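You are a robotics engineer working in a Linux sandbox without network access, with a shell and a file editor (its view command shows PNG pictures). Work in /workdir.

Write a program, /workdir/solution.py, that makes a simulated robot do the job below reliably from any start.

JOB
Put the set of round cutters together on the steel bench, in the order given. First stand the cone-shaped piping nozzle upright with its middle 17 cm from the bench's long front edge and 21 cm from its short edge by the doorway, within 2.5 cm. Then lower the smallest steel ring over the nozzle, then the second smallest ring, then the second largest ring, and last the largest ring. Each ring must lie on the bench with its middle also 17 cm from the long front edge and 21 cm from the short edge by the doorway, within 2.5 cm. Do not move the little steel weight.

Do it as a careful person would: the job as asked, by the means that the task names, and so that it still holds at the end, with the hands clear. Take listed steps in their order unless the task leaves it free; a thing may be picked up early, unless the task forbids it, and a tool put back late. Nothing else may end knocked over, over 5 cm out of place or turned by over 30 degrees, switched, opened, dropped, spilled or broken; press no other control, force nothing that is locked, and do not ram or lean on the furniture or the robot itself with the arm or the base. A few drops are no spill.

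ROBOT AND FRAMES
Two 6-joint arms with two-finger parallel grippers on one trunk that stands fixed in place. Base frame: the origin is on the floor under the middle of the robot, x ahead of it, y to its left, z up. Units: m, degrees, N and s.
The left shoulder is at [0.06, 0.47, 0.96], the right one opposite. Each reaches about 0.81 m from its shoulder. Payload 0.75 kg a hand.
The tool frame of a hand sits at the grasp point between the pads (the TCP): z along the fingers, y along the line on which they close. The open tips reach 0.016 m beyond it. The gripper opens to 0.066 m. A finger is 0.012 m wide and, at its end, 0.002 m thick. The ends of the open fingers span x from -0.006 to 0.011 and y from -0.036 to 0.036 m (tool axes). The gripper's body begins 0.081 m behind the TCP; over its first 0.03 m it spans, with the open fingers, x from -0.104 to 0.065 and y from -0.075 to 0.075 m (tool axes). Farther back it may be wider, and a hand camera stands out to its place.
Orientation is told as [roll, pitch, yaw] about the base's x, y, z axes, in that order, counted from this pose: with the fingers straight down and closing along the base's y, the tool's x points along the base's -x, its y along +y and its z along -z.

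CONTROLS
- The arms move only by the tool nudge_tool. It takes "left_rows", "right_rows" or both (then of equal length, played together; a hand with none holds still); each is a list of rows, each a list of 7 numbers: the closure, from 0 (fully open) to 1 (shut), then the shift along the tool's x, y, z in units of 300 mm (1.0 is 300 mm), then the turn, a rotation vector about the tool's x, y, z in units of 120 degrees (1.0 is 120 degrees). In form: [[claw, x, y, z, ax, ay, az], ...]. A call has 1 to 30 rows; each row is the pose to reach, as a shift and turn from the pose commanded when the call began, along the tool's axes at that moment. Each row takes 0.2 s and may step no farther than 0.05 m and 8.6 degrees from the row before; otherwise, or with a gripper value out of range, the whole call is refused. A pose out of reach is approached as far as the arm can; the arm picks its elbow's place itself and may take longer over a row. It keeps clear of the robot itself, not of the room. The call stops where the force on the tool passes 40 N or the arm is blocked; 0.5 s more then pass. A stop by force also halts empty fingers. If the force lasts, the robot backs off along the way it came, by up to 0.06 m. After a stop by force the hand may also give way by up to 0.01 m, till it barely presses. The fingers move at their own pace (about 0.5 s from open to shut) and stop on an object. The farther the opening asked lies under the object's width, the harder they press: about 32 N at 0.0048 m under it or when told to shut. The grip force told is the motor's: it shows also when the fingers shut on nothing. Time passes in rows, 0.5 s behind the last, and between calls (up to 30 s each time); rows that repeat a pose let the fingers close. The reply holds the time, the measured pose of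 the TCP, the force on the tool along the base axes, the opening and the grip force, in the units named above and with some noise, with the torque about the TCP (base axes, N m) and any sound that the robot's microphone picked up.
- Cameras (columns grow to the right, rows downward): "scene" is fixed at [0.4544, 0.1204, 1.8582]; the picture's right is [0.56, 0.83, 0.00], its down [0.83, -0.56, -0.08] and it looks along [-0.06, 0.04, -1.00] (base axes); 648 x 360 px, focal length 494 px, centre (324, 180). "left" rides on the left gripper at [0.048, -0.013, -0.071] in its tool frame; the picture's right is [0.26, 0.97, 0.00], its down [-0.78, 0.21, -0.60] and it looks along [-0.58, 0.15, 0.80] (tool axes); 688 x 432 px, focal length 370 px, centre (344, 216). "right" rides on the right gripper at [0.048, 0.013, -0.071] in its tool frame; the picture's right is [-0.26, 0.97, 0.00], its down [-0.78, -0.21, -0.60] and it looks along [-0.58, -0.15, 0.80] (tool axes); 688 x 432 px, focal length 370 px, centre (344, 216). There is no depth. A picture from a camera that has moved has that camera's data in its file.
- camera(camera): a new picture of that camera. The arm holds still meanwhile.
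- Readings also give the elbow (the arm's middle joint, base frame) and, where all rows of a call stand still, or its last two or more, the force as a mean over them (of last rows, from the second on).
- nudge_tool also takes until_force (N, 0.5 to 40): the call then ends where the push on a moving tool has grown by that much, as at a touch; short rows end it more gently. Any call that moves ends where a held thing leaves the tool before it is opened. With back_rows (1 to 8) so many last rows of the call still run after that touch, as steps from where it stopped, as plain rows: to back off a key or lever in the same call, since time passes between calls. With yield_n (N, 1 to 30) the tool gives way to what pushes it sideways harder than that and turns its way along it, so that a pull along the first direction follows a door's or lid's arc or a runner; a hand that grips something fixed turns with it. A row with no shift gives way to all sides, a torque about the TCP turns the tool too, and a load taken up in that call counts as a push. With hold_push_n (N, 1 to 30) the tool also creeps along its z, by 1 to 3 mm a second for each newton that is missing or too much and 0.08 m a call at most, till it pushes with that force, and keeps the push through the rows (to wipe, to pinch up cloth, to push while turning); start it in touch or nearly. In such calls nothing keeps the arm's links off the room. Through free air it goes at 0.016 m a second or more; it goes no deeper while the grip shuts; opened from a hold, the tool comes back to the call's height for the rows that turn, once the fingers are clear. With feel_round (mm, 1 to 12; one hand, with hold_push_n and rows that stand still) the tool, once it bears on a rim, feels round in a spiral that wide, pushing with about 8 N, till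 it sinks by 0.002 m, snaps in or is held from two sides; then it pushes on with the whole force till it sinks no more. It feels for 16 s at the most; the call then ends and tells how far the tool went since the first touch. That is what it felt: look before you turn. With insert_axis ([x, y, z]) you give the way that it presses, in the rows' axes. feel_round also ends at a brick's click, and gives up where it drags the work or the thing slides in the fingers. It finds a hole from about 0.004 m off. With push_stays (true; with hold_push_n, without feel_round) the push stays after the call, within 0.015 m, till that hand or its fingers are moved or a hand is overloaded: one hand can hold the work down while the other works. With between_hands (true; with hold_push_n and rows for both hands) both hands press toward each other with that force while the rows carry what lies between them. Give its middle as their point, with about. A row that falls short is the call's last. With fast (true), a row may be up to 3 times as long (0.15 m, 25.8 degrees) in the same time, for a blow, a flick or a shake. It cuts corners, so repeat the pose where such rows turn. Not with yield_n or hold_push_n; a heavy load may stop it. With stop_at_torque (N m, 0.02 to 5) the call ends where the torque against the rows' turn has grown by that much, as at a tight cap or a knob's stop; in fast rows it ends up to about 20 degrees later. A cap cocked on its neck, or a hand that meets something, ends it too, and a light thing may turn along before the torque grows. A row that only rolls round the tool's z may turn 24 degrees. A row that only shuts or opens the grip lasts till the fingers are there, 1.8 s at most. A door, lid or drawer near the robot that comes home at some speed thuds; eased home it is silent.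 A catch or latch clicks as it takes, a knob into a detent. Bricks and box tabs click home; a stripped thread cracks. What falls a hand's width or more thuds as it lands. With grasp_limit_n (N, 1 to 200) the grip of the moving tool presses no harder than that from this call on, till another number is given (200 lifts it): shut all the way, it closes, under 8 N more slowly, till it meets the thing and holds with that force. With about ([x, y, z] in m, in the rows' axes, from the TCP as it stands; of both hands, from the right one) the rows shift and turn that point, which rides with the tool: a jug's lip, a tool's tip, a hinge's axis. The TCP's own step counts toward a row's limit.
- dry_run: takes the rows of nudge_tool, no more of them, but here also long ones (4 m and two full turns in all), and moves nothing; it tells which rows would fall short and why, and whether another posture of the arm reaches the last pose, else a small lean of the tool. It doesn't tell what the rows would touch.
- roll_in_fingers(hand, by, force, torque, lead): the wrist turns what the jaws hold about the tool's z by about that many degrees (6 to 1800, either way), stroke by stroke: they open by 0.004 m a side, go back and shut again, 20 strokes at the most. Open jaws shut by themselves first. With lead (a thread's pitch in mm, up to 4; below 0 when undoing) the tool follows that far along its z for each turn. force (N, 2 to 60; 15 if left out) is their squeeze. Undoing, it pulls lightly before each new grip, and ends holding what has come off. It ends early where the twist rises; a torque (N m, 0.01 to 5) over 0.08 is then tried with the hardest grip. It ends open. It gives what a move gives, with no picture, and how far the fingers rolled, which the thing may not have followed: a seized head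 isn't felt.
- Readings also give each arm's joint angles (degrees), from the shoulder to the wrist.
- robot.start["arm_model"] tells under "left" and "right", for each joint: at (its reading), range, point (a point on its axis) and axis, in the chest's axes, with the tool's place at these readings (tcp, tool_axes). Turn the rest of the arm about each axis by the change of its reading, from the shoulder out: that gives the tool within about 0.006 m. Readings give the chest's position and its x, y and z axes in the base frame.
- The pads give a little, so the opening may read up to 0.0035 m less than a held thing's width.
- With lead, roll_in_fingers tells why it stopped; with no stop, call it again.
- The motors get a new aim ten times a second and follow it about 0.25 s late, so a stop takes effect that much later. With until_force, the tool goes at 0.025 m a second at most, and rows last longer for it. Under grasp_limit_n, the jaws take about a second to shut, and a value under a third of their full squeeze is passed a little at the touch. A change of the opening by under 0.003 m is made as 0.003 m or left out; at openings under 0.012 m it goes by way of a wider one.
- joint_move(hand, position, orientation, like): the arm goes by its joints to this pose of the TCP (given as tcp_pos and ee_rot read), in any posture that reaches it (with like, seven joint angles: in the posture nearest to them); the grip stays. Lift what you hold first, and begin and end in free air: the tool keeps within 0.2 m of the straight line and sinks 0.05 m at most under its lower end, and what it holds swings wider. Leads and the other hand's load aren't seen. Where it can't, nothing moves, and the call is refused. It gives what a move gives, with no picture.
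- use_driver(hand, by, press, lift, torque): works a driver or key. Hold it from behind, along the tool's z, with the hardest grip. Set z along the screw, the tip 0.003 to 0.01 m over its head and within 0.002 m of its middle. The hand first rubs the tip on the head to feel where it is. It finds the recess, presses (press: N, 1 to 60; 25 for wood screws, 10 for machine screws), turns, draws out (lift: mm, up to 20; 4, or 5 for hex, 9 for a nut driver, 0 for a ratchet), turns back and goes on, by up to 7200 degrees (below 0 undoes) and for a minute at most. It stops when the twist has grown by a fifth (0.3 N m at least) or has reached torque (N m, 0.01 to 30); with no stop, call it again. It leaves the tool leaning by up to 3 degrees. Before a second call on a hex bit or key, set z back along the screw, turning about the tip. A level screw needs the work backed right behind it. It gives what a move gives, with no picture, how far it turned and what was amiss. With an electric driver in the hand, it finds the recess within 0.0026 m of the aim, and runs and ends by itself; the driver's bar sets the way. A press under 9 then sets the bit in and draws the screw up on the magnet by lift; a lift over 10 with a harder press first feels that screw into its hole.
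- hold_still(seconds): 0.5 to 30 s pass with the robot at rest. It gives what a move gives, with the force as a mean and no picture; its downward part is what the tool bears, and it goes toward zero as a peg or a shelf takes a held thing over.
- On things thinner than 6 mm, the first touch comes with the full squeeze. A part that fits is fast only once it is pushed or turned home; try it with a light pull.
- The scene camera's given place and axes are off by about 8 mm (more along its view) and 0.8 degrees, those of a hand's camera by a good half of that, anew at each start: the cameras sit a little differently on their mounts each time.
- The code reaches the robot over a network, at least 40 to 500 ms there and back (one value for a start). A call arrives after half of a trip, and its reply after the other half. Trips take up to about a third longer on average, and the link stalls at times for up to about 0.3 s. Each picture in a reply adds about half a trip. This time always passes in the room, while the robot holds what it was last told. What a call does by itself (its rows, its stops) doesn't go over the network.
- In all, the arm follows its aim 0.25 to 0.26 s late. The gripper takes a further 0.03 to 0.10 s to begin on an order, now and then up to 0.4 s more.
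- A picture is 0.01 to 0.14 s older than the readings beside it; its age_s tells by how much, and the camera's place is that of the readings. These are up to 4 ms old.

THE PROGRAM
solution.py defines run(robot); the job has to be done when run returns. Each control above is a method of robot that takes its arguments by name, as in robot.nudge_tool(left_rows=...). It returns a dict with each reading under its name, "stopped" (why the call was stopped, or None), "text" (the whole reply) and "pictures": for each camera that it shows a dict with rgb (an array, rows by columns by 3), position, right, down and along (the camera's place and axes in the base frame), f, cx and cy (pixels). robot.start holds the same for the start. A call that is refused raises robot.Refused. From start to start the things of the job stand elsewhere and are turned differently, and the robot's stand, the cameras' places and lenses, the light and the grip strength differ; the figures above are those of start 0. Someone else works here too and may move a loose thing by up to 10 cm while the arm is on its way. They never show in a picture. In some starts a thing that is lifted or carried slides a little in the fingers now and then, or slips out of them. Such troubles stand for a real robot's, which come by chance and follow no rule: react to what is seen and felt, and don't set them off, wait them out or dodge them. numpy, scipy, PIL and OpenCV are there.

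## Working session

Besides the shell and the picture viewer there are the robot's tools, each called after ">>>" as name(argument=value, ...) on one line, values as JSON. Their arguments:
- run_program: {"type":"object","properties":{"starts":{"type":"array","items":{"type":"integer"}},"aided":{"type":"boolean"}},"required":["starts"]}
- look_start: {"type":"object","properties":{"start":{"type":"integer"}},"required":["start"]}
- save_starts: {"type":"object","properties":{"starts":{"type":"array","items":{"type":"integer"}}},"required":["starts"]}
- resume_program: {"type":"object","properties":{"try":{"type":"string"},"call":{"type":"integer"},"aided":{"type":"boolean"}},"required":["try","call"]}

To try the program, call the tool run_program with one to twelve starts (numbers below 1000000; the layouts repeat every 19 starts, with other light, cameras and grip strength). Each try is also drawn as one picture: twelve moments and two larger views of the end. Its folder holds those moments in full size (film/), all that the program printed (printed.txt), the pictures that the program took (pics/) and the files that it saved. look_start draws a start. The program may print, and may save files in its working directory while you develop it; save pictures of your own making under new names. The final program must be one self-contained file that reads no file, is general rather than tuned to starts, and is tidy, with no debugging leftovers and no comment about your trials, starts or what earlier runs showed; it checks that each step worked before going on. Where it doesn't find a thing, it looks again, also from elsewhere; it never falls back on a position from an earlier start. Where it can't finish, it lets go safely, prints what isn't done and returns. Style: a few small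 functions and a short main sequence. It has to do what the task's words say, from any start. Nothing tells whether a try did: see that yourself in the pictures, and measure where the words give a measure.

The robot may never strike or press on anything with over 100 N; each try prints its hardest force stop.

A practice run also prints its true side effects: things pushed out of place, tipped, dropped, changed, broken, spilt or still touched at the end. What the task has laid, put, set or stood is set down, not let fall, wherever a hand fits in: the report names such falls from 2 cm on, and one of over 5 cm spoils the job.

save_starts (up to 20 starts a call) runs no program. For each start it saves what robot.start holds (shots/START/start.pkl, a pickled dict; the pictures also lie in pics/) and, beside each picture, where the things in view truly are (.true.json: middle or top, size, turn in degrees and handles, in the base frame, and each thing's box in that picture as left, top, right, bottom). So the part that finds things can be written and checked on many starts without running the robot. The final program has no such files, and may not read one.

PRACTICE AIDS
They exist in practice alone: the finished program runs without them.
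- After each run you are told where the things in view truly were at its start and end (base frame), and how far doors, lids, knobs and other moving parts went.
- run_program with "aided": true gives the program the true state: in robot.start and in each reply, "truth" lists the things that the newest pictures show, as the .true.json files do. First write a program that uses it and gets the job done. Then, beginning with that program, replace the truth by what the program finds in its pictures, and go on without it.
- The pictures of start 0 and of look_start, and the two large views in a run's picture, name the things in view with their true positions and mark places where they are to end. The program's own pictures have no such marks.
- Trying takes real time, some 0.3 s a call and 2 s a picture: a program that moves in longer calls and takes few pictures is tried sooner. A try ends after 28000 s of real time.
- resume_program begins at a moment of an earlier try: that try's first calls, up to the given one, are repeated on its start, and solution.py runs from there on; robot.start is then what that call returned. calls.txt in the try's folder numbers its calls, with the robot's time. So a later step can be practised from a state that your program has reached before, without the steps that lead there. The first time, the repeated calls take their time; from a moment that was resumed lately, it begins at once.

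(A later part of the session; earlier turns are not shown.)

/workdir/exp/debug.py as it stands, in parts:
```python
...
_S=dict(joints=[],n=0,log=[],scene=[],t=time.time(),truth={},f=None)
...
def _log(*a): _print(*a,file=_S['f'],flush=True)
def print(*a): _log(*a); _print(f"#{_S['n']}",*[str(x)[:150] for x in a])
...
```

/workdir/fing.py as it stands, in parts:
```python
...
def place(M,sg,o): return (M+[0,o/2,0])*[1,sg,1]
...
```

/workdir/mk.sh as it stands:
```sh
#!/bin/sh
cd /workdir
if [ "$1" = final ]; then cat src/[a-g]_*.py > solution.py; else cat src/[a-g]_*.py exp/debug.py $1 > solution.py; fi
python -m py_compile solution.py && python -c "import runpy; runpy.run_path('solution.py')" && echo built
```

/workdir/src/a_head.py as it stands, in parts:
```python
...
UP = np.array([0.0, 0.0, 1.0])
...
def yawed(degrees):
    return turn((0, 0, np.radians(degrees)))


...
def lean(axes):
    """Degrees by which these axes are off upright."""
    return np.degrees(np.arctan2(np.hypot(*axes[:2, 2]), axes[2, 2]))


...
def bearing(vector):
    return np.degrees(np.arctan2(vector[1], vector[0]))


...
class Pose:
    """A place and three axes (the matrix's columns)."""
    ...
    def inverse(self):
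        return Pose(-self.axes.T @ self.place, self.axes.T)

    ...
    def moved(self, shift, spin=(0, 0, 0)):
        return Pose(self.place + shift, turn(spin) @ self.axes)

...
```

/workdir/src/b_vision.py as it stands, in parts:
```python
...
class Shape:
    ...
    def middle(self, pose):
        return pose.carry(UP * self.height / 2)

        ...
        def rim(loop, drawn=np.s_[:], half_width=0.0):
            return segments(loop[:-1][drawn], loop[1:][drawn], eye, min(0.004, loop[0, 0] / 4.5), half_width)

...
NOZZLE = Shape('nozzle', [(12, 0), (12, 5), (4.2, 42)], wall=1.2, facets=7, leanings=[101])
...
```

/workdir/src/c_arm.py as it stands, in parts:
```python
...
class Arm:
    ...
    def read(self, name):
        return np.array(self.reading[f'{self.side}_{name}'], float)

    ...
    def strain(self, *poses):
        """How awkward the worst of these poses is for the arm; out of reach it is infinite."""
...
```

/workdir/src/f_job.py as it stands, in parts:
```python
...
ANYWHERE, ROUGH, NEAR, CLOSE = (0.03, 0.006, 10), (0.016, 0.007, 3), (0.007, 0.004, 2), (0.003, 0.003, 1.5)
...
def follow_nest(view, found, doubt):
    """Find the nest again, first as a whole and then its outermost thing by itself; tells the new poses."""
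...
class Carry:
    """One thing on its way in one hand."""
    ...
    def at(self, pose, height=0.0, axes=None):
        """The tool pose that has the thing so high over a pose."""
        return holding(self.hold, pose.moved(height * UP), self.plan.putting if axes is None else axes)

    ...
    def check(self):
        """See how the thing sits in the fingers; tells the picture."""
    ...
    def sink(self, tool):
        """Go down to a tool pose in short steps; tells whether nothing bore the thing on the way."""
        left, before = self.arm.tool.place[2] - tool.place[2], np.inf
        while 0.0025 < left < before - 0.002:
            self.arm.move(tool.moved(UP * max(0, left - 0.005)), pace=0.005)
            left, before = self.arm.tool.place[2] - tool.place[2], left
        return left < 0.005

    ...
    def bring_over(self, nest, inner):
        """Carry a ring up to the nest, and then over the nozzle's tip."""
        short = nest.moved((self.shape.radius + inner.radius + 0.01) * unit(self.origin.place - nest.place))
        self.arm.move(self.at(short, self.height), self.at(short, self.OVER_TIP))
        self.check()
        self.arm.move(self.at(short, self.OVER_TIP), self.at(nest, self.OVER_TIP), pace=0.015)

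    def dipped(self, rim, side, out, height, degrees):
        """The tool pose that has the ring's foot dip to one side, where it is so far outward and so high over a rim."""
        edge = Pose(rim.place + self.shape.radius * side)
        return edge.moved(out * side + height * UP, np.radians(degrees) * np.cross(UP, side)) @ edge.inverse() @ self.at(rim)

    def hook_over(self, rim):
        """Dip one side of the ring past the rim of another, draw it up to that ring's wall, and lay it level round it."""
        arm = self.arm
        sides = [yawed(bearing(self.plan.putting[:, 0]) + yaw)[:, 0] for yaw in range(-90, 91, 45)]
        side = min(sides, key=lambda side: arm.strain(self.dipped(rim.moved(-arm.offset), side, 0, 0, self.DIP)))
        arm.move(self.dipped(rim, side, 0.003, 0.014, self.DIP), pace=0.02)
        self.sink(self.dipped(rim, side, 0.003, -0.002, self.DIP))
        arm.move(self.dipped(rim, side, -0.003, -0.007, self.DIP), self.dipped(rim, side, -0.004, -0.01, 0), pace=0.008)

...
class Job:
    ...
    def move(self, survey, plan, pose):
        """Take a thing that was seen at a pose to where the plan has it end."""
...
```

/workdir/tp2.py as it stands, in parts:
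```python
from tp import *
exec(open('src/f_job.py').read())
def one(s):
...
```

```bash
cd /workdir && python - <<'EOF'
p='src/f_job.py'; s=open(p).read()
s=s.replace('''        arm = self.arm
        sides = [yawed(bearing(self.plan.putting[:, 0]) + yaw)[:, 0] for yaw in range(-90, 91, 45)]
        side = min(sides, key=lambda side: arm.strain(self.dipped(rim.moved(-arm.offset), side, 0, 0, self.DIP)))
''','''        arm, across = self.arm, self.plan.putting[:, 1]
        side = min(across, -across, key=lambda way: arm.strain(self.dipped(rim.moved(-arm.offset), way, 0, 0, self.DIP)))
''')
open(p,'w').write(s)
EOF
cat > exp/stress.py <<'EOF'

_lower=Carry.lower_over
def lower_over(self,found):
    inner=next(iter(found)); arm=self.arm
    if inner is NOZZLE: return _lower(self,found)
    self.bring_over(found[inner],inner); res=''
    across=self.plan.putting[:,1]; along=np.cross(across,UP)
    def tr(): 
        T={('r%d'%round(max(o['size'][:2])*1000)):o for o in _S['last'] or [] if o['name']=='pastry ring'}
        a,b=T.get('r'+self.shape.name[:2]),T.get('r'+inner.name[:2])
        if a and b: _log('      TRUE mid-mid',(np.array(a['centre'])-b['centre'])*1000,'seen',(self.shape.middle(self.pose)-inner.middle(found[inner]))*1000,'yaw',(a['yaw']-b['yaw'])%36,'tilt',a['tilt'],'inner',b['centre'])
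    for ex,ey,ez in ((0,0,0),(2.5,0,2),(-2.5,0,-2),(0,2.5,2),(0,-2.5,-2),(0,2.5,-2),(0,-2.5,2)):
        found=follow_nest(self.check(),found,NEAR); tr(); rim=found[inner]@Pose(inner.height*UP)
        bad=rim.moved((ex*along+ey*across+ez*UP)/1000); _log('   TRIAL',ex,ey,ez)
        with contextlib.suppress(Stopped):
            self.hook_over(bad); self.sink(self.at(bad,-0.015))
        found=follow_nest(self.check(),found,NEAR); tr(); rim2=found[inner]@Pose(inner.height*UP); foot=rim2.inverse()@self.pose
        ok=foot.place[2]<-.007 and lean(foot.axes)<7
        _log('   RESULT',ok,foot.place*1000,'lean %.1f'%lean(foot.axes),'pushed',(rim2.place-rim.place)*1000); res+='+' if ok else '-'
        arm.move(self.at(rim2,self.OVER_TIP-inner.height),pace=0.006)
    print('STRESS',self.shape.name,res)
    self.bring_over=lambda *a:None
    _lower(self,found)
Carry.lower_over=lower_over
EOF
./mk.sh exp/stress.py
```

```text
built
```

>>> run_program(starts=[9,2], aided=true)

```text
start 9: the program ran to its end; ended at 1437 s after 631 calls; force stops 0; side effects: none; picture: runs/019_start9/film.png
truly, at the start (base frame, m): star piping nozzle middle [0.535, -0.154, 0.921], turned 167.0 degrees; pastry ring middle [0.594, -0.215, 0.915], turned 175.0 degrees; pastry ring middle [0.339, -0.135, 0.915], turned 174.0 degrees; pastry ring middle [0.32, -0.237, 0.915], turned -90.0 degrees; pastry ring middle [0.231, -0.17, 0.915], turned -84.0 degrees; bench scraper middle [0.381, -0.343, 0.911], turned -100.0 degrees; dome bonbon mould middle [0.39, -0.547, 0.912], turned 180.0 degrees; mixing bowl middle [0.59, -0.397, 0.938], turned 180.0 degrees
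truly, at the end (base frame, m): star piping nozzle middle [0.418, -0.259, 0.921], turned 176.0 degrees; main bench top [0.97, -0.45, 0.9], turned -90.0 degrees; pastry ring middle [0.414, -0.263, 0.915], turned -160.0 degrees; pastry ring middle [0.413, -0.263, 0.915], turned -158.0 degrees; pastry ring middle [0.413, -0.264, 0.915], turned -83.0 degrees; pastry ring middle [0.405, -0.259, 0.934], turned -85.0 degrees; bench scraper middle [0.38, -0.346, 0.911], turned -101.0 degrees; dome bonbon mould middle [0.39, -0.547, 0.912], turned 180.0 degrees; rubber spatula middle [0.457, -0.696, 0.906], turned -176.0 degrees; mixing bowl middle [0.59, -0.397, 0.938], turned 180.0 degrees
#3 PLAN nozzle r +15/0 s0.2
#24 PLAN 44 mm  r -25/0 s1.6
#59 PLAN 54 mm  r -10/0 s0.1
#106 Trouble: the nest is not seen through the ring in the hand
#108 PLAN 54 mm  r -10/0 s0.9
#189 STRESS 54 mm ring +------
#198 Trouble: the 54 mm ring has turned in the fingers
#200 PLAN 54 mm  r -20/0 s1.4
#283 STRESS 54 mm ring ++-++--
#312 PLAN 64 mm  r -10/-1 s0.1
#383 Trouble: the nest is not seen through the ring in the hand
#385 PLAN 64 mm  r -20/-1 s1.0
#445 Trouble: the 64 mm ring is not seen in the hand
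#448 PLAN 64 mm  r +0/-1 s12.6 ASIDE
#461 Trouble: something is in the way of the right hand
#463 PLAN 64 mm  r +0/1 s12.9 ASIDE
#465 PLAN 64 mm  r -10/1 s13.1 ASIDE lean 22>0
#467 PLAN 64 mm  r -5/1 s20.3 ASIDE lean 30>0
#469 Trouble: the 64 mm ring is not where it seemed to be
#471 PLAN 64 mm  r +10/-1 s1.5 ASIDE
#473 PLAN 64 mm  r +0/1 s10.8 ASIDE
#475 PLAN 64 mm  r -10/1 s13.3 ASIDE lean 35>0
#477 Trouble: the 64 mm ring is not where it seemed to be
#479 PLAN 64 mm  r +0/1 s12.9 ASIDE
#483 PLAN 74 mm  r -10/-1 s0.1
#561 Trouble: the nest is not seen through the ring in the hand
#563 PLAN 74 mm  r -20/-1 s0.9
#591 Trouble: the 74 mm ring is not seen in the hand
#594 PLAN 74 mm  r +0/1 s12.6 ASIDE
#631 Not done. Not seen in place: nozzle, 44 mm ring, 54 mm ring, 64 mm ring, 74 mm ring.
#631 real 4818 pics 131

start 2: the program ran to its end; ended at 1442 s after 435 calls; force stops 0; side effects: ring was dropped, not set down; ring was dropped, not set down; pastry ring was let fall 10 cm into its place; pastry ring was let fall 9 cm into its place; picture: runs/019_start2/film.png
truly, at the start (base frame, m): star piping nozzle middle [0.601, 0.077, 0.921], turned -15.0 degrees; main bench top [1.02, -0.3, 0.9], turned -90.0 degrees; pastry ring middle [0.631, -0.129, 0.915], turned -41.0 degrees; pastry ring middle [0.37, -0.032, 0.915], turned -90.0 degrees; pastry ring middle [0.37, -0.152, 0.915], turned -90.0 degrees; pastry ring middle [0.305, -0.092, 0.915], turned -90.0 degrees; bench scraper middle [0.431, -0.258, 0.911], turned -100.0 degrees; dome bonbon mould middle [0.44, -0.462, 0.912], turned 180.0 degrees; mixing bowl middle [0.64, -0.312, 0.938], turned 180.0 degrees; test weight middle [0.7, -0.082, 0.913], turned -90.0 degrees
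truly, at the end (base frame, m): star piping nozzle middle [0.464, -0.072, 0.921], turned -26.0 degrees; main bench top [1.02, -0.3, 0.9], turned -90.0 degrees; pastry ring middle [0.462, -0.078, 0.915], turned -71.0 degrees; pastry ring middle [0.461, -0.079, 0.915], turned -71.0 degrees; pastry ring middle [0.35, -0.188, 0.915], turned 162.0 degrees; pastry ring middle [0.341, -0.182, 0.935], turned 84.0 degrees; dome bonbon mould middle [0.44, -0.462, 0.912], turned 180.0 degrees; pastry brush middle [0.33, -0.633, 1.325], turned 90.0 degrees; bench scraper middle [0.434, -0.258, 0.911], turned -103.0 degrees; rubber spatula middle [0.507, -0.611, 0.906], turned -176.0 degrees; turner middle [0.53, -0.633, 1.266], turned 90.0 degrees
#3 PLAN nozzle l +40/0 s2.1
#5 Trouble: the cameras differ on the place of the nozzle; looking again
#7 PLAN nozzle l +40/0 s3.3
#30 PLAN 44 mm  r -35/0 s4.4
#65 PLAN 54 mm  r -20/0 s0.7
#143 STRESS 54 mm ring ++--+++
#162 PLAN 64 mm  r -20/-1 s1.0
#237 STRESS 64 mm ring ++--+-+
#251 PLAN 74 mm  r -20/-1 s0.8
#324 STRESS 74 mm ring +-+-+++
#351 Trouble: the 74 mm ring is not in its place
#354 PLAN 74 mm  r +15/-1 s12.2 ASIDE
#358 Trouble: the 74 mm ring is not where it seemed to be
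#360 PLAN 74 mm  r -30/-1 s2.9
#363 PLAN 74 mm  l -60/-1 s6.4 lean 78>0
#366 PLAN 74 mm  r +15/-1 s0.4 ASIDE
#369 Trouble: the 74 mm ring is not where it seemed to be
#373 PLAN 74 mm  l -35/1 s1.8
#376 PLAN 74 mm  r -55/-1 s6.1 lean 106>0
#378 PLAN 74 mm  l -35/1 s1.8
#380 Trouble: the 74 mm ring is not where it seemed to be
#385 PLAN 74 mm  l -35/1 s1.8
#390 PLAN 74 mm  l +80/-1 s1.4 ASIDE lean 79>79
#394 PLAN 74 mm  l -45/1 s7.9 lean 43>0
#397 Trouble: the 74 mm ring is not where it seemed to be
#400 PLAN 74 mm  l -35/1 s1.7
#403 PLAN 74 mm  r -40/-1 s3.1 lean 89>0
#406 PLAN 74 mm  l -40/1 s2.7 lean 16>0
#409 Trouble: the 74 mm ring is not where it seemed to be
#413 PLAN 74 mm  l -35/1 s1.8
#416 PLAN 74 mm  l -60/1 s3.8 lean 79>0
#419 PLAN 74 mm  l -35/1 s1.7 lean 34>0
#424 Trouble: the 74 mm ring is not where it seemed to be
#426 PLAN 74 mm  l -35/1 s1.9
#429 PLAN 74 mm  l -60/1 s5.3 lean 101>0
#431 PLAN 74 mm  l -40/1 s4.4 lean 88>0
#434 Trouble: the 74 mm ring is not where it seemed to be
#435 Not done. Not seen in place: 74 mm ring.
#435 real 4612 pics 96
```

```bash
cd /workdir && grep -n "TRIAL\|RESULT\|TRUE\|PLAN\|Trouble\|STRESS" runs/019_start2/log.txt | cut -c1-170 | sed -n 5,110p
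```

```text
75:PLAN 54 mm  r -20/0 s0.7
95:      TRUE mid-mid [-2.  0. 57.] seen [-1.8 -0.2 55. ] yaw 29.0 tilt 1 inner [0.465, -0.068, 0.915]
96:   TRIAL 0 0 0
108:      TRUE mid-mid [-1.  0. 16.] seen [-1.  -0.2 14.9] yaw 30.0 tilt 1 inner [0.466, -0.069, 0.915]
109:   RESULT True [ -1.1   0.  -15.1] lean 3.3 pushed [ 1.  -0.6 -0.8]
116:      TRUE mid-mid [ 1.  1. 59.] seen [ 0.5  0.6 58.3] yaw 31.0 tilt 1 inner [0.464, -0.07, 0.915]
117:   TRIAL 2.5 0 2
129:      TRUE mid-mid [ 0.  1. 18.] seen [-1.5 -0.  16.9] yaw 33.0 tilt 1 inner [0.464, -0.071, 0.915]
130:   RESULT True [ -1.6  -0.1 -13.1] lean 5.1 pushed [ 0.5 -0.6  0.5]
137:      TRUE mid-mid [ 2.  2. 56.] seen [ 0.6  0.7 55.7] yaw 33.0 tilt 4 inner [0.464, -0.071, 0.915]
138:   TRIAL -2.5 0 -2
151:      TRUE mid-mid [ 1.  2. 15.] seen [ 0.8  2.1 14.3] yaw 0.0 tilt 9 inner [0.467, -0.067, 0.915]
152:   RESULT False [ -0.9   0.5 -15.5] lean 9.4 pushed [2.2 1.6 0.3]
159:      TRUE mid-mid [ 1.  0. 56.] seen [ 0.5  1.1 55.5] yaw 0.0 tilt 1 inner [0.468, -0.065, 0.915]
160:   TRIAL 0 2.5 2
172:      TRUE mid-mid [ 2. -5. 30.] seen [ 2.7 -3.9 28.8] yaw 0.0 tilt 1 inner [0.468, -0.065, 0.915]
173:   RESULT False [ 2.8 -3.3 -1.1] lean 1.6 pushed [-0.  -0.2 -0.3]
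180:      TRUE mid-mid [-1. -1. 56.] seen [-0.3 -0.4 54.1] yaw 0.0 tilt 1 inner [0.468, -0.065, 0.915]
181:   TRIAL 0 -2.5 -2
193:      TRUE mid-mid [ 1.  1. 16.] seen [ 0.5  0.8 15.9] yaw 0.0 tilt 1 inner [0.467, -0.066, 0.915]
194:   RESULT True [  0.4   1.2 -14.1] lean 0.5 pushed [ 0.1  0.3 -1.2]
201:      TRUE mid-mid [ 0. -1. 56.] seen [-0.5 -0.9 54.7] yaw 0.0 tilt 2 inner [0.467, -0.065, 0.915]
202:   TRIAL 0 2.5 -2
214:      TRUE mid-mid [ 1.  0. 24.] seen [ 1.2 -0.9 22.7] yaw 0.0 tilt 2 inner [0.468, -0.068, 0.916]
215:   RESULT True [ 0.8 -1.4 -7.4] lean 4.9 pushed [ 0.8 -0.9  0.4]
222:      TRUE mid-mid [ 1.  1. 61.] seen [ 1.3  0.5 59.9] yaw 1.0 tilt 3 inner [0.467, -0.068, 0.915]
223:   TRIAL 0 -2.5 2
234:      TRUE mid-mid [ 0.  2. 17.] seen [-0.3  2.2 16.3] yaw 0.0 tilt 4 inner [0.467, -0.067, 0.915]
235:   RESULT True [ -0.9   1.6 -13.7] lean 3.1 pushed [-0.1 -0.4 -0.9]
237:STRESS 54 mm ring ++--+++
262:PLAN 64 mm  r -20/-1 s1.0
283:      TRUE mid-mid [-2. -3. 54.] seen [-1.5 -2.2 53.5] yaw 35.0 tilt 1 inner [0.468, -0.064, 0.915]
284:   TRIAL 0 0 0
296:      TRUE mid-mid [-1.  1. 14.] seen [-1.1  1.2 12.7] yaw 0.0 tilt 1 inner [0.469, -0.067, 0.915]
297:   RESULT True [ -0.9   1.2 -17.3] lean 0.8 pushed [ 1.1 -2.6  1.3]
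304:      TRUE mid-mid [ 0. -1. 56.] seen [-0.  -1.1 56. ] yaw 0.0 tilt 1 inner [0.469, -0.067, 0.915]
305:   TRIAL 2.5 0 2
318:      TRUE mid-mid [-2.  1. 16.] seen [-1.9  1.4 15.8] yaw 0.0 tilt 1 inner [0.467, -0.067, 0.915]
319:   RESULT True [ -1.6   1.4 -14.1] lean 2.0 pushed [-1.8 -0.3 -0.1]
326:      TRUE mid-mid [ 0.  0. 54.] seen [-0.8  0.2 55.1] yaw 0.0 tilt 2 inner [0.466, -0.067, 0.915]
327:   TRIAL -2.5 0 -2
338:      TRUE mid-mid [ 2.  1. 31.] seen [ 2.4  0.7 26.8] yaw 0.0 tilt 2 inner [0.467, -0.069, 0.915]
339:   RESULT False [ 3.2  0.5 -3.2] lean 2.1 pushed [ 0.  -1.4  5.2]
346:      TRUE mid-mid [-2.  0. 62.] seen [-2.9  0.8 63.4] yaw 35.0 tilt 2 inner [0.467, -0.069, 0.915]
347:   TRIAL 0 2.5 2
358:      TRUE mid-mid [ 0. -3. 31.] seen [ 0.8 -4.6 26.4] yaw 0.0 tilt 2 inner [0.469, -0.07, 0.915]
359:   RESULT False [ 1.7 -5.2 -3.7] lean 3.2 pushed [0.6 1.4 6.7]
366:      TRUE mid-mid [-2.  2. 55.] seen [-1.8  0.9 50.9] yaw 0.0 tilt 1 inner [0.469, -0.07, 0.915]
367:   TRIAL 0 -2.5 -2
379:      TRUE mid-mid [-1.  2. 19.] seen [-0.9 -1.9 12.8] yaw 0.0 tilt 3 inner [0.469, -0.069, 0.915]
380:   RESULT True [  0.   -2.3 -17.2] lean 2.7 pushed [0.1 3.6 2.6]
387:      TRUE mid-mid [-1.  4. 64.] seen [-1.   3.3 62. ] yaw 0.0 tilt 2 inner [0.468, -0.068, 0.915]
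388:   TRIAL 0 2.5 -2
399:      TRUE mid-mid [ 0. -1. 28.] seen [ 0.1 -0.8 28. ] yaw 0.0 tilt 3 inner [0.469, -0.069, 0.917]
400:   RESULT False [ 1.3 -1.6 -2. ] lean 3.7 pushed [ 1.3 -0.9 -0.3]
407:      TRUE mid-mid [-3.  2. 52.] seen [-2.9  1.3 49.3] yaw 35.0 tilt 2 inner [0.469, -0.07, 0.915]
408:   TRIAL 0 -2.5 2
419:      TRUE mid-mid [-1.  2. 19.] seen [-1.4  2.4 18. ] yaw 0.0 tilt 2 inner [0.469, -0.069, 0.915]
420:   RESULT True [ -0.9   2.  -11.8] lean 2.0 pushed [-0.2 -0.6 -1.1]
422:STRESS 64 mm ring ++--+-+
442:PLAN 74 mm  r -20/-1 s0.8
464:      TRUE mid-mid [ 1.  1. 58.] seen [ 1.2 -0.3 59.2] yaw 12.0 tilt 2 inner [0.468, -0.07, 0.915]
465:   TRIAL 0 0 0
477:      TRUE mid-mid [ 1.  0. 15.] seen [ 0.3  0.5 15.8] yaw 12.0 tilt 1 inner [0.468, -0.07, 0.915]
478:   RESULT True [  0.1   0.7 -14.2] lean 1.8 pushed [ 0.7 -0.9 -0.7]
485:      TRUE mid-mid [-1.  1. 59.] seen [-0.9  1.2 59.8] yaw 12.0 tilt 2 inner [0.468, -0.07, 0.915]
486:   TRIAL 2.5 0 2
497:      TRUE mid-mid [-1. -3. 30.] seen [-1.1 -3.9 30.1] yaw 11.0 tilt 1 inner [0.469, -0.07, 0.915]
498:   RESULT False [-1.1 -3.4  0.1] lean 2.2 pushed [ 0.1 -0.   0.4]
505:      TRUE mid-mid [-1.  1. 50.] seen [-0.7  0.8 50.3] yaw 11.0 tilt 0 inner [0.469, -0.07, 0.915]
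506:   TRIAL -2.5 0 -2
517:      TRUE mid-mid [ 0.  0. 12.] seen [-0.7 -1.1 11. ] yaw 9.0 tilt 2 inner [0.472, -0.07, 0.915]
518:   RESULT True [ -1.8  -1.4 -18.9] lean 4.4 pushed [ 2.7 -0.3  0.4]
525:      TRUE mid-mid [ 2.  0. 54.] seen [ 1.1  0.8 55. ] yaw 9.0 tilt 3 inner [0.471, -0.07, 0.915]
526:   TRIAL 0 2.5 2
537:      TRUE mid-mid [ 2. -2. 30.] seen [ 2.3 -3.7 29. ] yaw 9.0 tilt 1 inner [0.472, -0.072, 0.915]
538:   RESULT False [ 2.2 -3.8 -1. ] lean 0.8 pushed [ 0.7 -0.8  2.3]
545:      TRUE mid-mid [-1.  1. 56.] seen [-1.6  0.  57.4] yaw 9.0 tilt 1 inner [0.472, -0.072, 0.915]
546:   TRIAL 0 -2.5 -2
557:      TRUE mid-mid [ 0.  1. 14.] seen [ 0.6 -5.6 15.1] yaw 8.0 tilt 0 inner [0.471, -0.07, 0.915]
558:   RESULT True [  0.5  -4.9 -15. ] lean 3.4 pushed [-4.3  3.2 -2. ]
565:      TRUE mid-mid [-2.  4. 51.] seen [-1.4  4.3 52.4] yaw 8.0 tilt 2 inner [0.471, -0.069, 0.915]
566:   TRIAL 0 2.5 -2
577:      TRUE mid-mid [ 1.  0. 12.] seen [ 5.2 -0.3 16.9] yaw 6.0 tilt 1 inner [0.472, -0.072, 0.915]
578:   RESULT True [  4.7   0.2 -13.1] lean 3.3 pushed [-3.  -3.5 -3.2]
585:      TRUE mid-mid [-3. -1. 48.] seen [-4.2  1.2 51.7] yaw 6.0 tilt 0 inner [0.469, -0.073, 0.915]
586:   TRIAL 0 -2.5 2
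598:      TRUE mid-mid [-1.  1. 12.] seen [-1.2 -6.9 12.3] yaw 4.0 tilt 1 inner [0.469, -0.073, 0.915]
599:   RESULT True [ -0.9  -6.8 -17.7] lean 0.9 pushed [-2.6  2.7 -0.6]
601:STRESS 74 mm ring +-+-+++
637:Trouble: the 74 mm ring is not in its place
640:PLAN 74 mm  r +15/-1 s12.2 ASIDE
670:Trouble: the 74 mm ring is not where it seemed to be
673:PLAN 74 mm  r -30/-1 s2.9
699:PLAN 74 mm  l -60/-1 s6.4 lean 78>0
716:PLAN 74 mm  r +15/-1 s0.4 ASIDE
728:Trouble: the 74 mm ring is not where it seemed to be
732:PLAN 74 mm  l -35/1 s1.8
757:PLAN 74 mm  r -55/-1 s6.1 lean 106>0
780:PLAN 74 mm  l -35/1 s1.8
796:Trouble: the 74 mm ring is not where it seemed to be
800:PLAN 74 mm  l -35/1 s1.8
831:PLAN 74 mm  l +80/-1 s1.4 ASIDE lean 79>79
844:PLAN 74 mm  l -45/1 s7.9 lean 43>0
870:Trouble: the 74 mm ring is not where it seemed to be
873:PLAN 74 mm  l -35/1 s1.7
```

View /workdir/runs/019_start2/film.png

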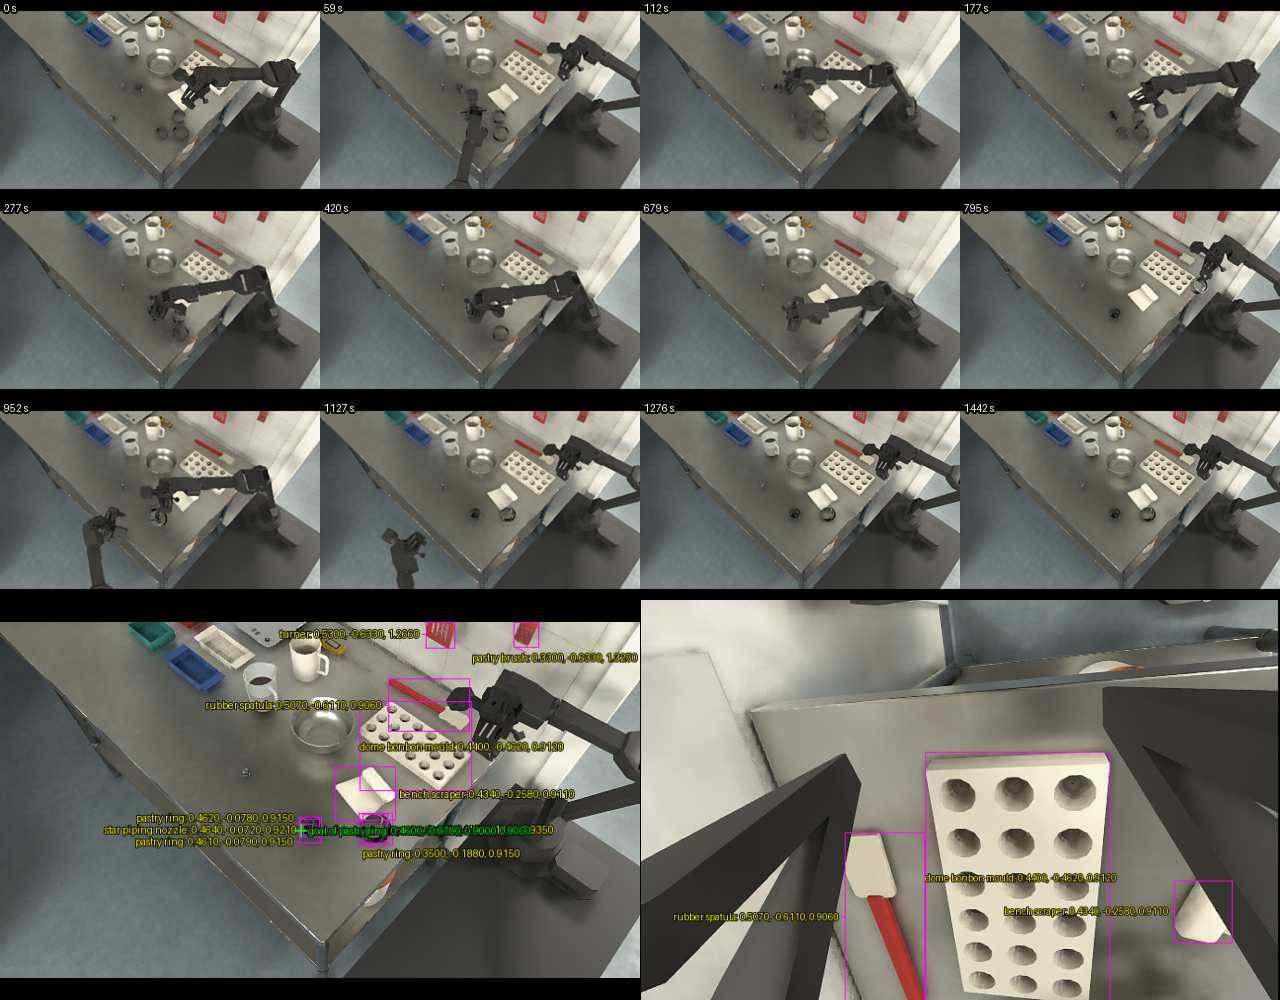

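```bash
cd /workdir && sed -n 600,640p runs/019_start2/log.txt | cut -c1-170; echo; sed -n '160,173p;327,359p;486,498p' runs/019_start2/log.txt | cut -c1-170 | grep -v "pic\|foot"
```

```text
 #324 r lower_over z94 err [-0.4  0.6 -0.9] 0.2 F [-25  -1  -7] o2.4
STRESS 74 mm ring +-+-+++
   pic68 74 mm ring sup 0.66 share 0.33 d [1.8 6.5 4.2] [0.4 1.9 0. ] lean 1 check
   pic68 Nest64+54+44+no sup 0.72 share 0.61 d [-0.2 -0.5 -1.9] [ 0.  -0.5  0. ] lean 2 follow_nest
      foot [ 1.3  7.1 31.2] askew 2.6
   pic68 Nest64 sup 0.75 share 0.61 d [-0.7  0.7 -0.2] [-0. -0. -0.] lean 2 follow_nest
      foot [ 2.   6.3 31.4] askew 2.7
 #326 r hook_over z76 err [-1.   0.  -1.4] 0.4 F [-25  -4  -7] o2.4
 #327 r sink z69 err [0.3 0.2 0.3] 0.4 F [4 0 6] o2.4
 #328 r sink z64 err [-0.2  0.2 -3.9] 0.2 F [6 1 5] o2.4
 #329 r hook_over z51 err [-0.5  0.4 -1.2] 0.1 F [26  3  2] o2.4
 #330 r sink z46 err [ 0.2 -1.7  0.6] 0.3 F [-11  -1   0] o2.4
   pic69 74 mm ring sup 0.73 share 0.34 d [-1.4 -6.2 -1.1] [-1.3 -1.5 -0. ] lean 2 check
   pic69 Nest64+54+44+no sup 0.69 share 0.51 d [ 0.5 -1.4 -1.6] [-1.1 -0.2 -0. ] lean 2 follow_nest
      foot [ -0.5  -6.3 -14. ] askew 1.1
   pic69 Nest64 sup 0.80 share 0.25 d [ 0.9 -0.6 -0. ] [ 0. -0.  0.] lean 2 follow_nest
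      foot [ -1.4  -5.7 -14. ] askew 1.1
 #332 r lower_over z67 err [-1.   1.8 -2. ] 0.3 F [ 8 -1 -7] o2.4
 #333 r hook_over z74 err [-0.8  0.2 -0.7] 0.7 F [-24  -4  -6] o2.4
 #334 r sink z68 err [-0.5 -0.8 -3. ] 0.4 F [5 0 6] o2.4
 #335 r sink z60 err [-0.5  1.4 -4.5] 0.3 F [4 0 6] o2.4
 #336 r hook_over z51 err [-0.4  0.1  5.9] 0.6 F [20  0  3] o2.2
 #337 r sink z52 err [-1.8 -3.3  2.1] 0.3 F [-18  -1  -1] o2.1
 #338 r sink z49 err [ 2.5  0.7 -2.2] 0.2 F [-7 -1  2] o2.1
   pic70 74 mm ring sup 0.67 share 0.38 d [-0.1 -0.8 -4.8] [ 0.3 -1.9  0. ] lean 3 check
   pic70 Nest64+54+44+no sup 0.60 share 0.51 d [-0.1  0.7 -3.9] [0.9 0.8 0. ] lean 1 follow_nest
      foot [  0.9   1.3 -15.1] askew 2.2
   pic70 Nest64 sup 0.71 share 0.57 d [ 0.1 -0.6 -0.7] [-0.  0. -0.] lean 1 follow_nest
      foot [  0.8   2.  -14.4] askew 2.2
 #340 r sink z43 err [1.4 0.9 0.6] 0.4 F [18  2 12] o1.9
 #342 r let_go z90 err [-1.3 -1.4 -3.1] 0.3 F [ 5 -1 -7] o14.1
 #345 r park z190 err [-3.7 -0.4  1.7] 0.7 F [7 0 2] o65.9
SURVEY goal [433.3 -75.7] nest off [12.7 -2.3] {} [[410, -102], [676, -84]] t 2564 call 346
 #348 r read_nest z114 err [-0.3  0.7 -5.1] 0.6 F [4 1 6] o65.9
   pic71 Nest74 sup 0.27 share 1.00 d [ 2.6 -9.6 -1.3] [0.1 0.1 0. ] lean 0 read_nest
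 #350 r read_nest z155 err [-1.6  2.1 -3.3] 0.7 F [ 0  1 -8] o65.9
   pic72 Nest74 sup 0.22 share 1.00 d [  6.  -12.8  -0.5] [ 0.  0. -0.] lean 0 read_nest
Trouble: the 74 mm ring is not in its place
 #353 r park z190 err [-1.3 -1.3  2.8] 0.8 F [10  2  5] o65.9
SURVEY goal [433.3 -75.7] nest off [ 8.7 -8.3] {} [[228, -574], [676, -84]] t 2646 call 354
PLAN 74 mm  r +15/-1 s12.2 ASIDE

   TRIAL 0 2.5 2
 #110 r hook_over z82 err [-1.2 -1.  -0.1] 0.4 F [-21  -4  -5] o52.6
 #111 r sink z77 err [-0.1  0.1 -0.7] 0.2 F [ 3 -1  5] o52.6
 #112 r sink z72 err [ 0.3  0.5 -0.3] 0.1 F [5 1 6] o52.6
 #113 r sink z66 err [-0.3  0.5 -0.8] 0.1 F [-3  0  2] o52.6
 #114 r hook_over z51 err [ 1.4 -0.4  7.8] 0.9 F [16  2  1] o52.6
 #115 r sink z54 err [ 0.3 -1.7  4.3] 0.4 F [-19  -2   0] o52.6
      TRUE mid-mid [ 2. -5. 30.] seen [ 2.7 -3.9 28.8] yaw 0.0 tilt 1 inner [0.468, -0.065, 0.915]
   RESULT False [ 2.8 -3.3 -1.1] lean 1.6 pushed [-0.  -0.2 -0.3]
   TRIAL -2.5 0 -2
 #198 r hook_over z76 err [0.4 0.7 1.1] 0.2 F [-27  -4  -7] o4.2
 #199 r sink z72 err [-0.6 -0.2 -4.4] 0.6 F [-19  -4  -4] o4.2
 #200 r sink z63 err [ 0.4  0.3 -1.1] 0.2 F [ 9  2 -5] o4.2
 #201 r hook_over z52 err [ 0.6  1.7 14.3] 1.2 F [16  2  6] o4.2
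 #202 r sink z62 err [-1.3 -2.   4.5] 0.5 F [-19  -1  -2] o4.2
      TRUE mid-mid [ 2.  1. 31.] seen [ 2.4  0.7 26.8] yaw 0.0 tilt 2 inner [0.467, -0.069, 0.915]
   RESULT False [ 3.2  0.5 -3.2] lean 2.1 pushed [ 0.  -1.4  5.2]
 #204 r lower_over z95 err [-1.2 -0.1  0.8] 0.5 F [ 0  0 -9] o4.2
      TRUE mid-mid [-2.  0. 62.] seen [-2.9  0.8 63.4] yaw 35.0 tilt 2 inner [0.467, -0.069, 0.915]
   TRIAL 0 2.5 2
 #206 r hook_over z78 err [0.2 1.2 3.2] 0.5 F [-23  -4  -6] o4.2
 #207 r sink z77 err [-0.9  0.4 -4.6] 0.3 F [-13  -2  -2] o4.2
 #208 r sink z67 err [-1.5 -0.1 -3.6] 0.4 F [6 1 5] o4.2
 #209 r hook_over z54 err [ 0.8  0.5 12. ] 1.3 F [21  2  7] o4.2
 #210 r sink z62 err [-0.7 -2.2  4.2] 0.3 F [-14  -1   1] o4.2
      TRUE mid-mid [ 0. -3. 31.] seen [ 0.8 -4.6 26.4] yaw 0.0 tilt 2 inner [0.469, -0.07, 0.915]
   RESULT False [ 1.7 -5.2 -3.7] lean 3.2 pushed [0.6 1.4 6.7]
   TRIAL 2.5 0 2
 #277 r hook_over z84 err [-1.4 -0.5 -0.4] 0.3 F [-23  -3  -5] o2.9
 #278 r sink z79 err [ 0.   0.6 -3.2] 0.3 F [3 0 6] o2.7
 #279 r sink z70 err [-0.3 -0.4 -1. ] 0.4 F [22  3  0] o2.7
 #280 r hook_over z60 err [0.2 1.1 8.2] 1.2 F [21  2  4] o2.7
 #281 r sink z63 err [-1.2 -2.1  4.6] 0.5 F [-22  -2  -2] o2.7
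      TRUE mid-mid [-1. -3. 30.] seen [-1.1 -3.9 30.1] yaw 11.0 tilt 1 inner [0.469, -0.07, 0.915]
   RESULT False [-1.1 -3.4  0.1] lean 2.2 pushed [ 0.1 -0.   0.4]
```

```bash
cd /workdir && grep -n "TRIAL\|RESULT\|TRUE\|PLAN\|Trouble\|STRESS" runs/019_start9/log.txt | cut -c1-150 | sed -n 3,135p | grep -v TRIAL | awk '{$1=$1};1' | head -110
```

```text
64:PLAN 54 mm r -10/0 s0.1
84: TRUE mid-mid [-2. -5. 55.] seen [-1.1 -4.5 53.5] yaw 8.0 tilt 1 inner [0.413, -0.222, 0.915]
97: TRUE mid-mid [-1. 1. 16.] seen [-0.7 0.8 15.8] yaw 6.0 tilt 0 inner [0.413, -0.224, 0.915]
98: RESULT True [ -0.9 0.7 -14.2] lean 1.9 pushed [ 0.2 -0.7 -0.1]
105: TRUE mid-mid [ 1. 1. 53.] seen [ 1. 0.2 52.6] yaw 6.0 tilt 1 inner [0.41, -0.225, 0.915]
118: TRUE mid-mid [-1. 2. 19.] seen [ 0.2 1.4 17.5] yaw 4.0 tilt 0 inner [0.413, -0.225, 0.915]
119: RESULT True [ 0.2 1.5 -12.5] lean 2.4 pushed [2.5 0.8 0.4]
126: TRUE mid-mid [-2. 1. 55.] seen [-1.3 0.8 54.3] yaw 4.0 tilt 1 inner [0.413, -0.225, 0.915]
142:Trouble: the nest is not seen through the ring in the hand
145:PLAN 54 mm r -10/0 s0.9
166: TRUE mid-mid [ 1. -1. 58.] seen [ 0.9 -1.1 59.3] yaw 2.0 tilt 1 inner [0.412, -0.229, 0.915]
181: TRUE mid-mid [ 2. 1. 14.] seen [4.8 2.6 9.1] yaw 35.0 tilt 15 inner [0.41, -0.231, 0.915]
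182: RESULT True [ 5.4 2.3 -20.8] lean 3.2 pushed [-0.2 -0.9 -2.4]
189: TRUE mid-mid [ 1. -1. 57.] seen [-2. -0.9 63.3] yaw 33.0 tilt 16 inner [0.406, -0.231, 0.915]
203: TRUE mid-mid [ 3. 2. 16.] seen [ 2.1 1.3 14.5] yaw 34.0 tilt 17 inner [0.412, -0.231, 0.915]
204: RESULT False [ -1.6 -0.7 -14.9] lean 15.7 pushed [4.2 0.7 5.9]
211: TRUE mid-mid [ 5. 2. 54.] seen [ 4.8 2.5 53.4] yaw 33.0 tilt 17 inner [0.411, -0.231, 0.915]
225: TRUE mid-mid [ 3. 2. 15.] seen [ 0.6 2.5 15.5] yaw 34.0 tilt 15 inner [0.411, -0.232, 0.915]
226: RESULT False [ -2.8 0.4 -14.1] lean 15.3 pushed [ 1.6 -1.9 -1.6]
233: TRUE mid-mid [ 4. 2. 53.] seen [ 4.5 2.6 52.8] yaw 35.0 tilt 16 inner [0.413, -0.232, 0.915]
245: TRUE mid-mid [ 3. 2. 18.] seen [ 3. 3.3 15.9] yaw 0.0 tilt 15 inner [0.413, -0.232, 0.915]
246: RESULT False [ -0.4 1.4 -13.7] lean 17.3 pushed [-0.4 0.4 1.7]
253: TRUE mid-mid [ 3. 1. 56.] seen [ 2.3 1.3 57.5] yaw 34.0 tilt 16 inner [0.412, -0.232, 0.915]
266: TRUE mid-mid [ 2. 2. 14.] seen [ 3.8 0.9 13.1] yaw 0.0 tilt 15 inner [0.417, -0.237, 0.915]
267: RESULT False [ 0.2 -1.1 -16.4] lean 17.7 pushed [ 1.8 -2. 2.3]
274: TRUE mid-mid [ 4. 4. 55.] seen [ 3.7 3.2 53.9] yaw 33.0 tilt 16 inner [0.413, -0.236, 0.915]
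288: TRUE mid-mid [ 3. 2. 16.] seen [ 2. 2. 14.7] yaw 35.0 tilt 16 inner [0.412, -0.232, 0.915]
289: RESULT False [ -1.5 0. -14.8] lean 16.7 pushed [-0. 2.5 -1.9]
296: TRUE mid-mid [ 4. 0. 53.] seen [ 3.3 1. 52.1] yaw 35.0 tilt 16 inner [0.412, -0.231, 0.915]
309: TRUE mid-mid [ 2. 3. 19.] seen [ 2.4 2.7 17.9] yaw 35.0 tilt 15 inner [0.414, -0.235, 0.915]
310: RESULT False [ -0.9 0.7 -11.5] lean 15.9 pushed [ 1.6 -1.2 -0.3]
312:STRESS 54 mm ring +------
324:Trouble: the 54 mm ring has turned in the fingers
327:PLAN 54 mm r -20/0 s1.4
347: TRUE mid-mid [-1. 1. 57.] seen [-0.7 1.2 57.6] yaw 9.0 tilt 0 inner [0.413, -0.235, 0.915]
361: TRUE mid-mid [ 0. -1. 15.] seen [-0.3 -0.7 14.6] yaw 6.0 tilt 0 inner [0.413, -0.235, 0.915]
362: RESULT True [ -1.5 0.7 -15.3] lean 6.7 pushed [0.2 0.2 0.2]
369: TRUE mid-mid [ 0. 0. 56.] seen [ 0.6 -0.4 53.9] yaw 5.0 tilt 5 inner [0.413, -0.237, 0.915]
384: TRUE mid-mid [-2. -1. 17.] seen [-2.2 -0.1 12.1] yaw 1.0 tilt 7 inner [0.413, -0.237, 0.915]
385: RESULT True [ -1.7 0.9 -17.9] lean 5.2 pushed [ 0.2 -0.3 -0.6]
392: TRUE mid-mid [ 1. 0. 59.] seen [ 0.2 -0.9 58.4] yaw 0.0 tilt 7 inner [0.412, -0.238, 0.915]
405: TRUE mid-mid [ 2. 0. 14.] seen [ 2. 0. 13.8] yaw 32.0 tilt 12 inner [0.413, -0.236, 0.915]
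406: RESULT False [ -1. -0.1 -15.9] lean 11.2 pushed [ 1. 1. -0.3]
413: TRUE mid-mid [ 1. 2. 58.] seen [ 1.1 1.6 58.3] yaw 33.0 tilt 2 inner [0.413, -0.237, 0.915]
427: TRUE mid-mid [ 2. -1. 18.] seen [ 1.5 -1. 17. ] yaw 33.0 tilt 3 inner [0.413, -0.237, 0.915]
428: RESULT True [ 0.6 -1. -12.9] lean 3.1 pushed [ 0.6 -0.1 -0.5]
435: TRUE mid-mid [ 0. -1. 57.] seen [ 0.2 -1.2 55.6] yaw 33.0 tilt 2 inner [0.413, -0.237, 0.915]
448: TRUE mid-mid [ 1. 2. 14.] seen [ 0.7 1.8 13.3] yaw 0.0 tilt 2 inner [0.415, -0.235, 0.915]
449: RESULT True [ 0.1 1.9 -16.7] lean 1.8 pushed [2.3 2. 0.7]
456: TRUE mid-mid [ 1. -1. 56.] seen [ 1. -0.9 55.7] yaw 35.0 tilt 3 inner [0.415, -0.235, 0.915]
469: TRUE mid-mid [ 3. -2. 28.] seen [ 2.5 -1.2 26.3] yaw 35.0 tilt 8 inner [0.414, -0.233, 0.916]
470: RESULT False [ 0.1 0.1 -3.5] lean 5.2 pushed [ 0.7 -0.2 2. ]
477: TRUE mid-mid [ 1. -3. 57.] seen [ 0.7 -2.8 56.4] yaw 34.0 tilt 5 inner [0.413, -0.234, 0.915]
491: TRUE mid-mid [ 1. -2. 16.] seen [ 0.4 -1.4 13.9] yaw 35.0 tilt 6 inner [0.414, -0.231, 0.915]
492: RESULT False [ -1.1 0.2 -15.9] lean 7.7 pushed [ 0.6 3.1 -0.4]
494:STRESS 54 mm ring ++-++--
533:PLAN 64 mm r -10/-1 s0.1
554: TRUE mid-mid [ 3. 0. 56.] seen [ 3.3 1.5 54.6] yaw 10.0 tilt 1 inner [0.415, -0.23, 0.915]
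567: TRUE mid-mid [-1. 1. 15.] seen [-0.4 -0.6 15.7] yaw 11.0 tilt 0 inner [0.416, -0.233, 0.915]
568: RESULT True [ -0.2 -0.8 -14.3] lean 3.6 pushed [ 0.5 0.8 -2.5]
575: TRUE mid-mid [ 0. 2. 52.] seen [-0.9 3.6 53.3] yaw 10.0 tilt 2 inner [0.415, -0.232, 0.915]
587: TRUE mid-mid [-1. 1. 15.] seen [-0.5 1. 18.8] yaw 10.0 tilt 1 inner [0.415, -0.23, 0.915]
588: RESULT True [ -0.1 0.5 -11.1] lean 2.0 pushed [-0.6 2.9 -1.9]
595: TRUE mid-mid [ 0. -1. 50.] seen [-0.1 -0.7 53. ] yaw 10.0 tilt 2 inner [0.414, -0.23, 0.915]
608: TRUE mid-mid [ 0. 0. 10.] seen [-6.2 -2.6 15.3] yaw 9.0 tilt 3 inner [0.414, -0.234, 0.915]
609: RESULT True [ -5.8 -2. -14.7] lean 3.6 pushed [ 5.8 0.1 -2.3]
616: TRUE mid-mid [ 3. 3. 50.] seen [-1.8 1.6 55.5] yaw 8.0 tilt 1 inner [0.416, -0.233, 0.915]
630: TRUE mid-mid [ 3. -2. 22.] seen [-0.9 0.7 21. ] yaw 10.0 tilt 15 inner [0.415, -0.228, 0.915]
631: RESULT True [-0.7 0.6 -9. ] lean 3.6 pushed [0.9 3.7 1.1]
638: TRUE mid-mid [ 4. -1. 47.] seen [-3.4 -3.6 46.8] yaw 10.0 tilt 6 inner [0.415, -0.234, 0.915]
653: TRUE mid-mid [ 8. -2. 22.] seen [ 7.8 -1.6 8.9] yaw 11.0 tilt 24 inner [0.416, -0.231, 0.915]
654: RESULT True [ 7.4 -1.8 -21.1] lean 1.9 pushed [-0.6 0.8 -0. ]
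667:Trouble: the nest is not seen through the ring in the hand
670:PLAN 64 mm r -20/-1 s1.0
691: TRUE mid-mid [ 0. -3. 53.] seen [ 0.9 -1.2 53. ] yaw 29.0 tilt 1 inner [0.412, -0.239, 0.915]
704: TRUE mid-mid [-1. 0. 13.] seen [-2.7 -0.7 9.2] yaw 31.0 tilt 1 inner [0.413, -0.24, 0.915]
705: RESULT False [ -4.5 -0. -20.7] lean 7.0 pushed [ 1.7 -0. 0.8]
712: TRUE mid-mid [ 2. 1. 57.] seen [ 1.8 1.3 55.6] yaw 32.0 tilt 5 inner [0.412, -0.24, 0.915]
725: TRUE mid-mid [-2. 2. 15.] seen [-3.1 5.5 10. ] yaw 34.0 tilt 12 inner [0.412, -0.241, 0.915]
726: RESULT True [ -2.2 5. -19.9] lean 4.0 pushed [ 1.1 -1.4 -0.2]
733: TRUE mid-mid [ 1. -2. 53.] seen [ 0.5 -4.6 51.6] yaw 35.0 tilt 11 inner [0.412, -0.244, 0.915]
746: TRUE mid-mid [-2. 1. 14.] seen [-6.5 -2. 11.7] yaw 34.0 tilt 6 inner [0.414, -0.245, 0.915]
747: RESULT True [ -5.6 -1.3 -18.5] lean 5.7 pushed [6.8 4.2 1.4]
754: TRUE mid-mid [ 6. 3. 56.] seen [ 0.3 -2.1 51.8] yaw 34.0 tilt 9 inner [0.413, -0.245, 0.915]
767: TRUE mid-mid [ 2. 3. 26.] seen [-5.4 -2.1 18.6] yaw 34.0 tilt 10 inner [0.413, -0.245, 0.915]
768: RESULT True [ -6.5 -2.7 -11.5] lean 3.3 pushed [-0. -0.2 -0.9]
775: TRUE mid-mid [ 9. 5. 57.] seen [ 6.5 -0.1 56.8] yaw 0.0 tilt 4 inner [0.414, -0.245, 0.915]
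783:Trouble: the 64 mm ring is not seen in the hand
787:PLAN 64 mm r +0/-1 s12.6 ASIDE
799:Trouble: something is in the way of the right hand
802:PLAN 64 mm r +0/1 s12.9 ASIDE
832:PLAN 64 mm r -10/1 s13.1 ASIDE lean 22>0
836:PLAN 64 mm r -5/1 s20.3 ASIDE lean 30>0
840:Trouble: the 64 mm ring is not where it seemed to be
843:PLAN 64 mm r +10/-1 s1.5 ASIDE
847:PLAN 64 mm r +0/1 s10.8 ASIDE
877:PLAN 64 mm r -10/1 s13.3 ASIDE lean 35>0
907:Trouble: the 64 mm ring is not where it seemed to be
910:PLAN 64 mm r +0/1 s12.9 ASIDE
916:PLAN 74 mm r -10/-1 s0.1
939: TRUE mid-mid [-1. -5. 50.] seen [-1.3 -4. 50.9] yaw 8.0 tilt 0 inner [0.42, -0.239, 0.915]
953: TRUE mid-mid [-1. 1. 12.] seen [ 2.4 2.1 12.3] yaw 5.0 tilt 0 inner [0.42, -0.241, 0.915]
954: RESULT True [ 3.2 2.3 -17.7] lean 2.8 pushed [ 0.1 0.3 -0.5]
961: TRUE mid-mid [-3. -2. 51.] seen [-2.8 -1.5 50.8] yaw 6.0 tilt 1 inner [0.419, -0.241, 0.915]
```

```bash
cd /workdir && for l in 557 577 598; do sed -n "$((l-6)),$((l))p" runs/019_start2/log.txt | grep "check"; done; for l in 608 616 630 653 725 754 767 181; do sed -n "$((l-6)),$((l))p" runs/019_start9/log.txt | grep "check"; done
```

```text
   pic63 74 mm ring sup 0.61 share 0.39 d [-2.5 -4.3 -1.9] [0.7 0.3 0. ] lean 3 check
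   pic65 74 mm ring sup 0.63 share 0.32 d [-0.5 -0.1 -0.4] [0.5 1.1 0. ] lean 3 check
   pic67 74 mm ring sup 0.68 share 0.38 d [-1.9 -6.6 -4.4] [-0.4 -2.  -0. ] lean 1 check
   pic68 64 mm ring sup 0.71 share 0.33 d [1.4 0.3 0.2] [ 1.3 -2.4 -0.1] lean 3 check
   pic69 64 mm ring sup 0.79 share 0.31 d [-0.5  0.6 -0.3] [1.2 1.1 0. ] lean 2 check
   pic70 64 mm ring sup 0.57 share 0.31 d [1.  3.6 2.1] [-2.6  0.  -0. ] lean 2 check
   pic72 64 mm ring sup 0.49 share 0.41 d [ 4.3  2.1 -3.7] [-0.3  0.5  0. ] lean 2 check
   pic81 64 mm ring sup 0.62 share 0.42 d [ 1.3 -0.9 -3.8] [-1.9 -3.5  0. ] lean 4 check
   pic84 64 mm ring sup 0.75 share 0.33 d [ 0.  -4.4 -0.7] [-7.   3.8 -0. ] lean 9 check
   pic85 64 mm ring sup 0.76 share 0.31 d [-5.  -1.3  1. ] [-1.3  3.  -0. ] lean 5 check
   pic24 54 mm ring sup 0.61 share 0.86 d [ 4.4  1.6 -8.6] [-1.2 -2.6  0. ] lean 3 check
   pic24 54 mm ring sup 0.60 share 0.86 d [ 4.5  1.3 -8.2] [-1.  -2.4  0. ] lean 3 check
```

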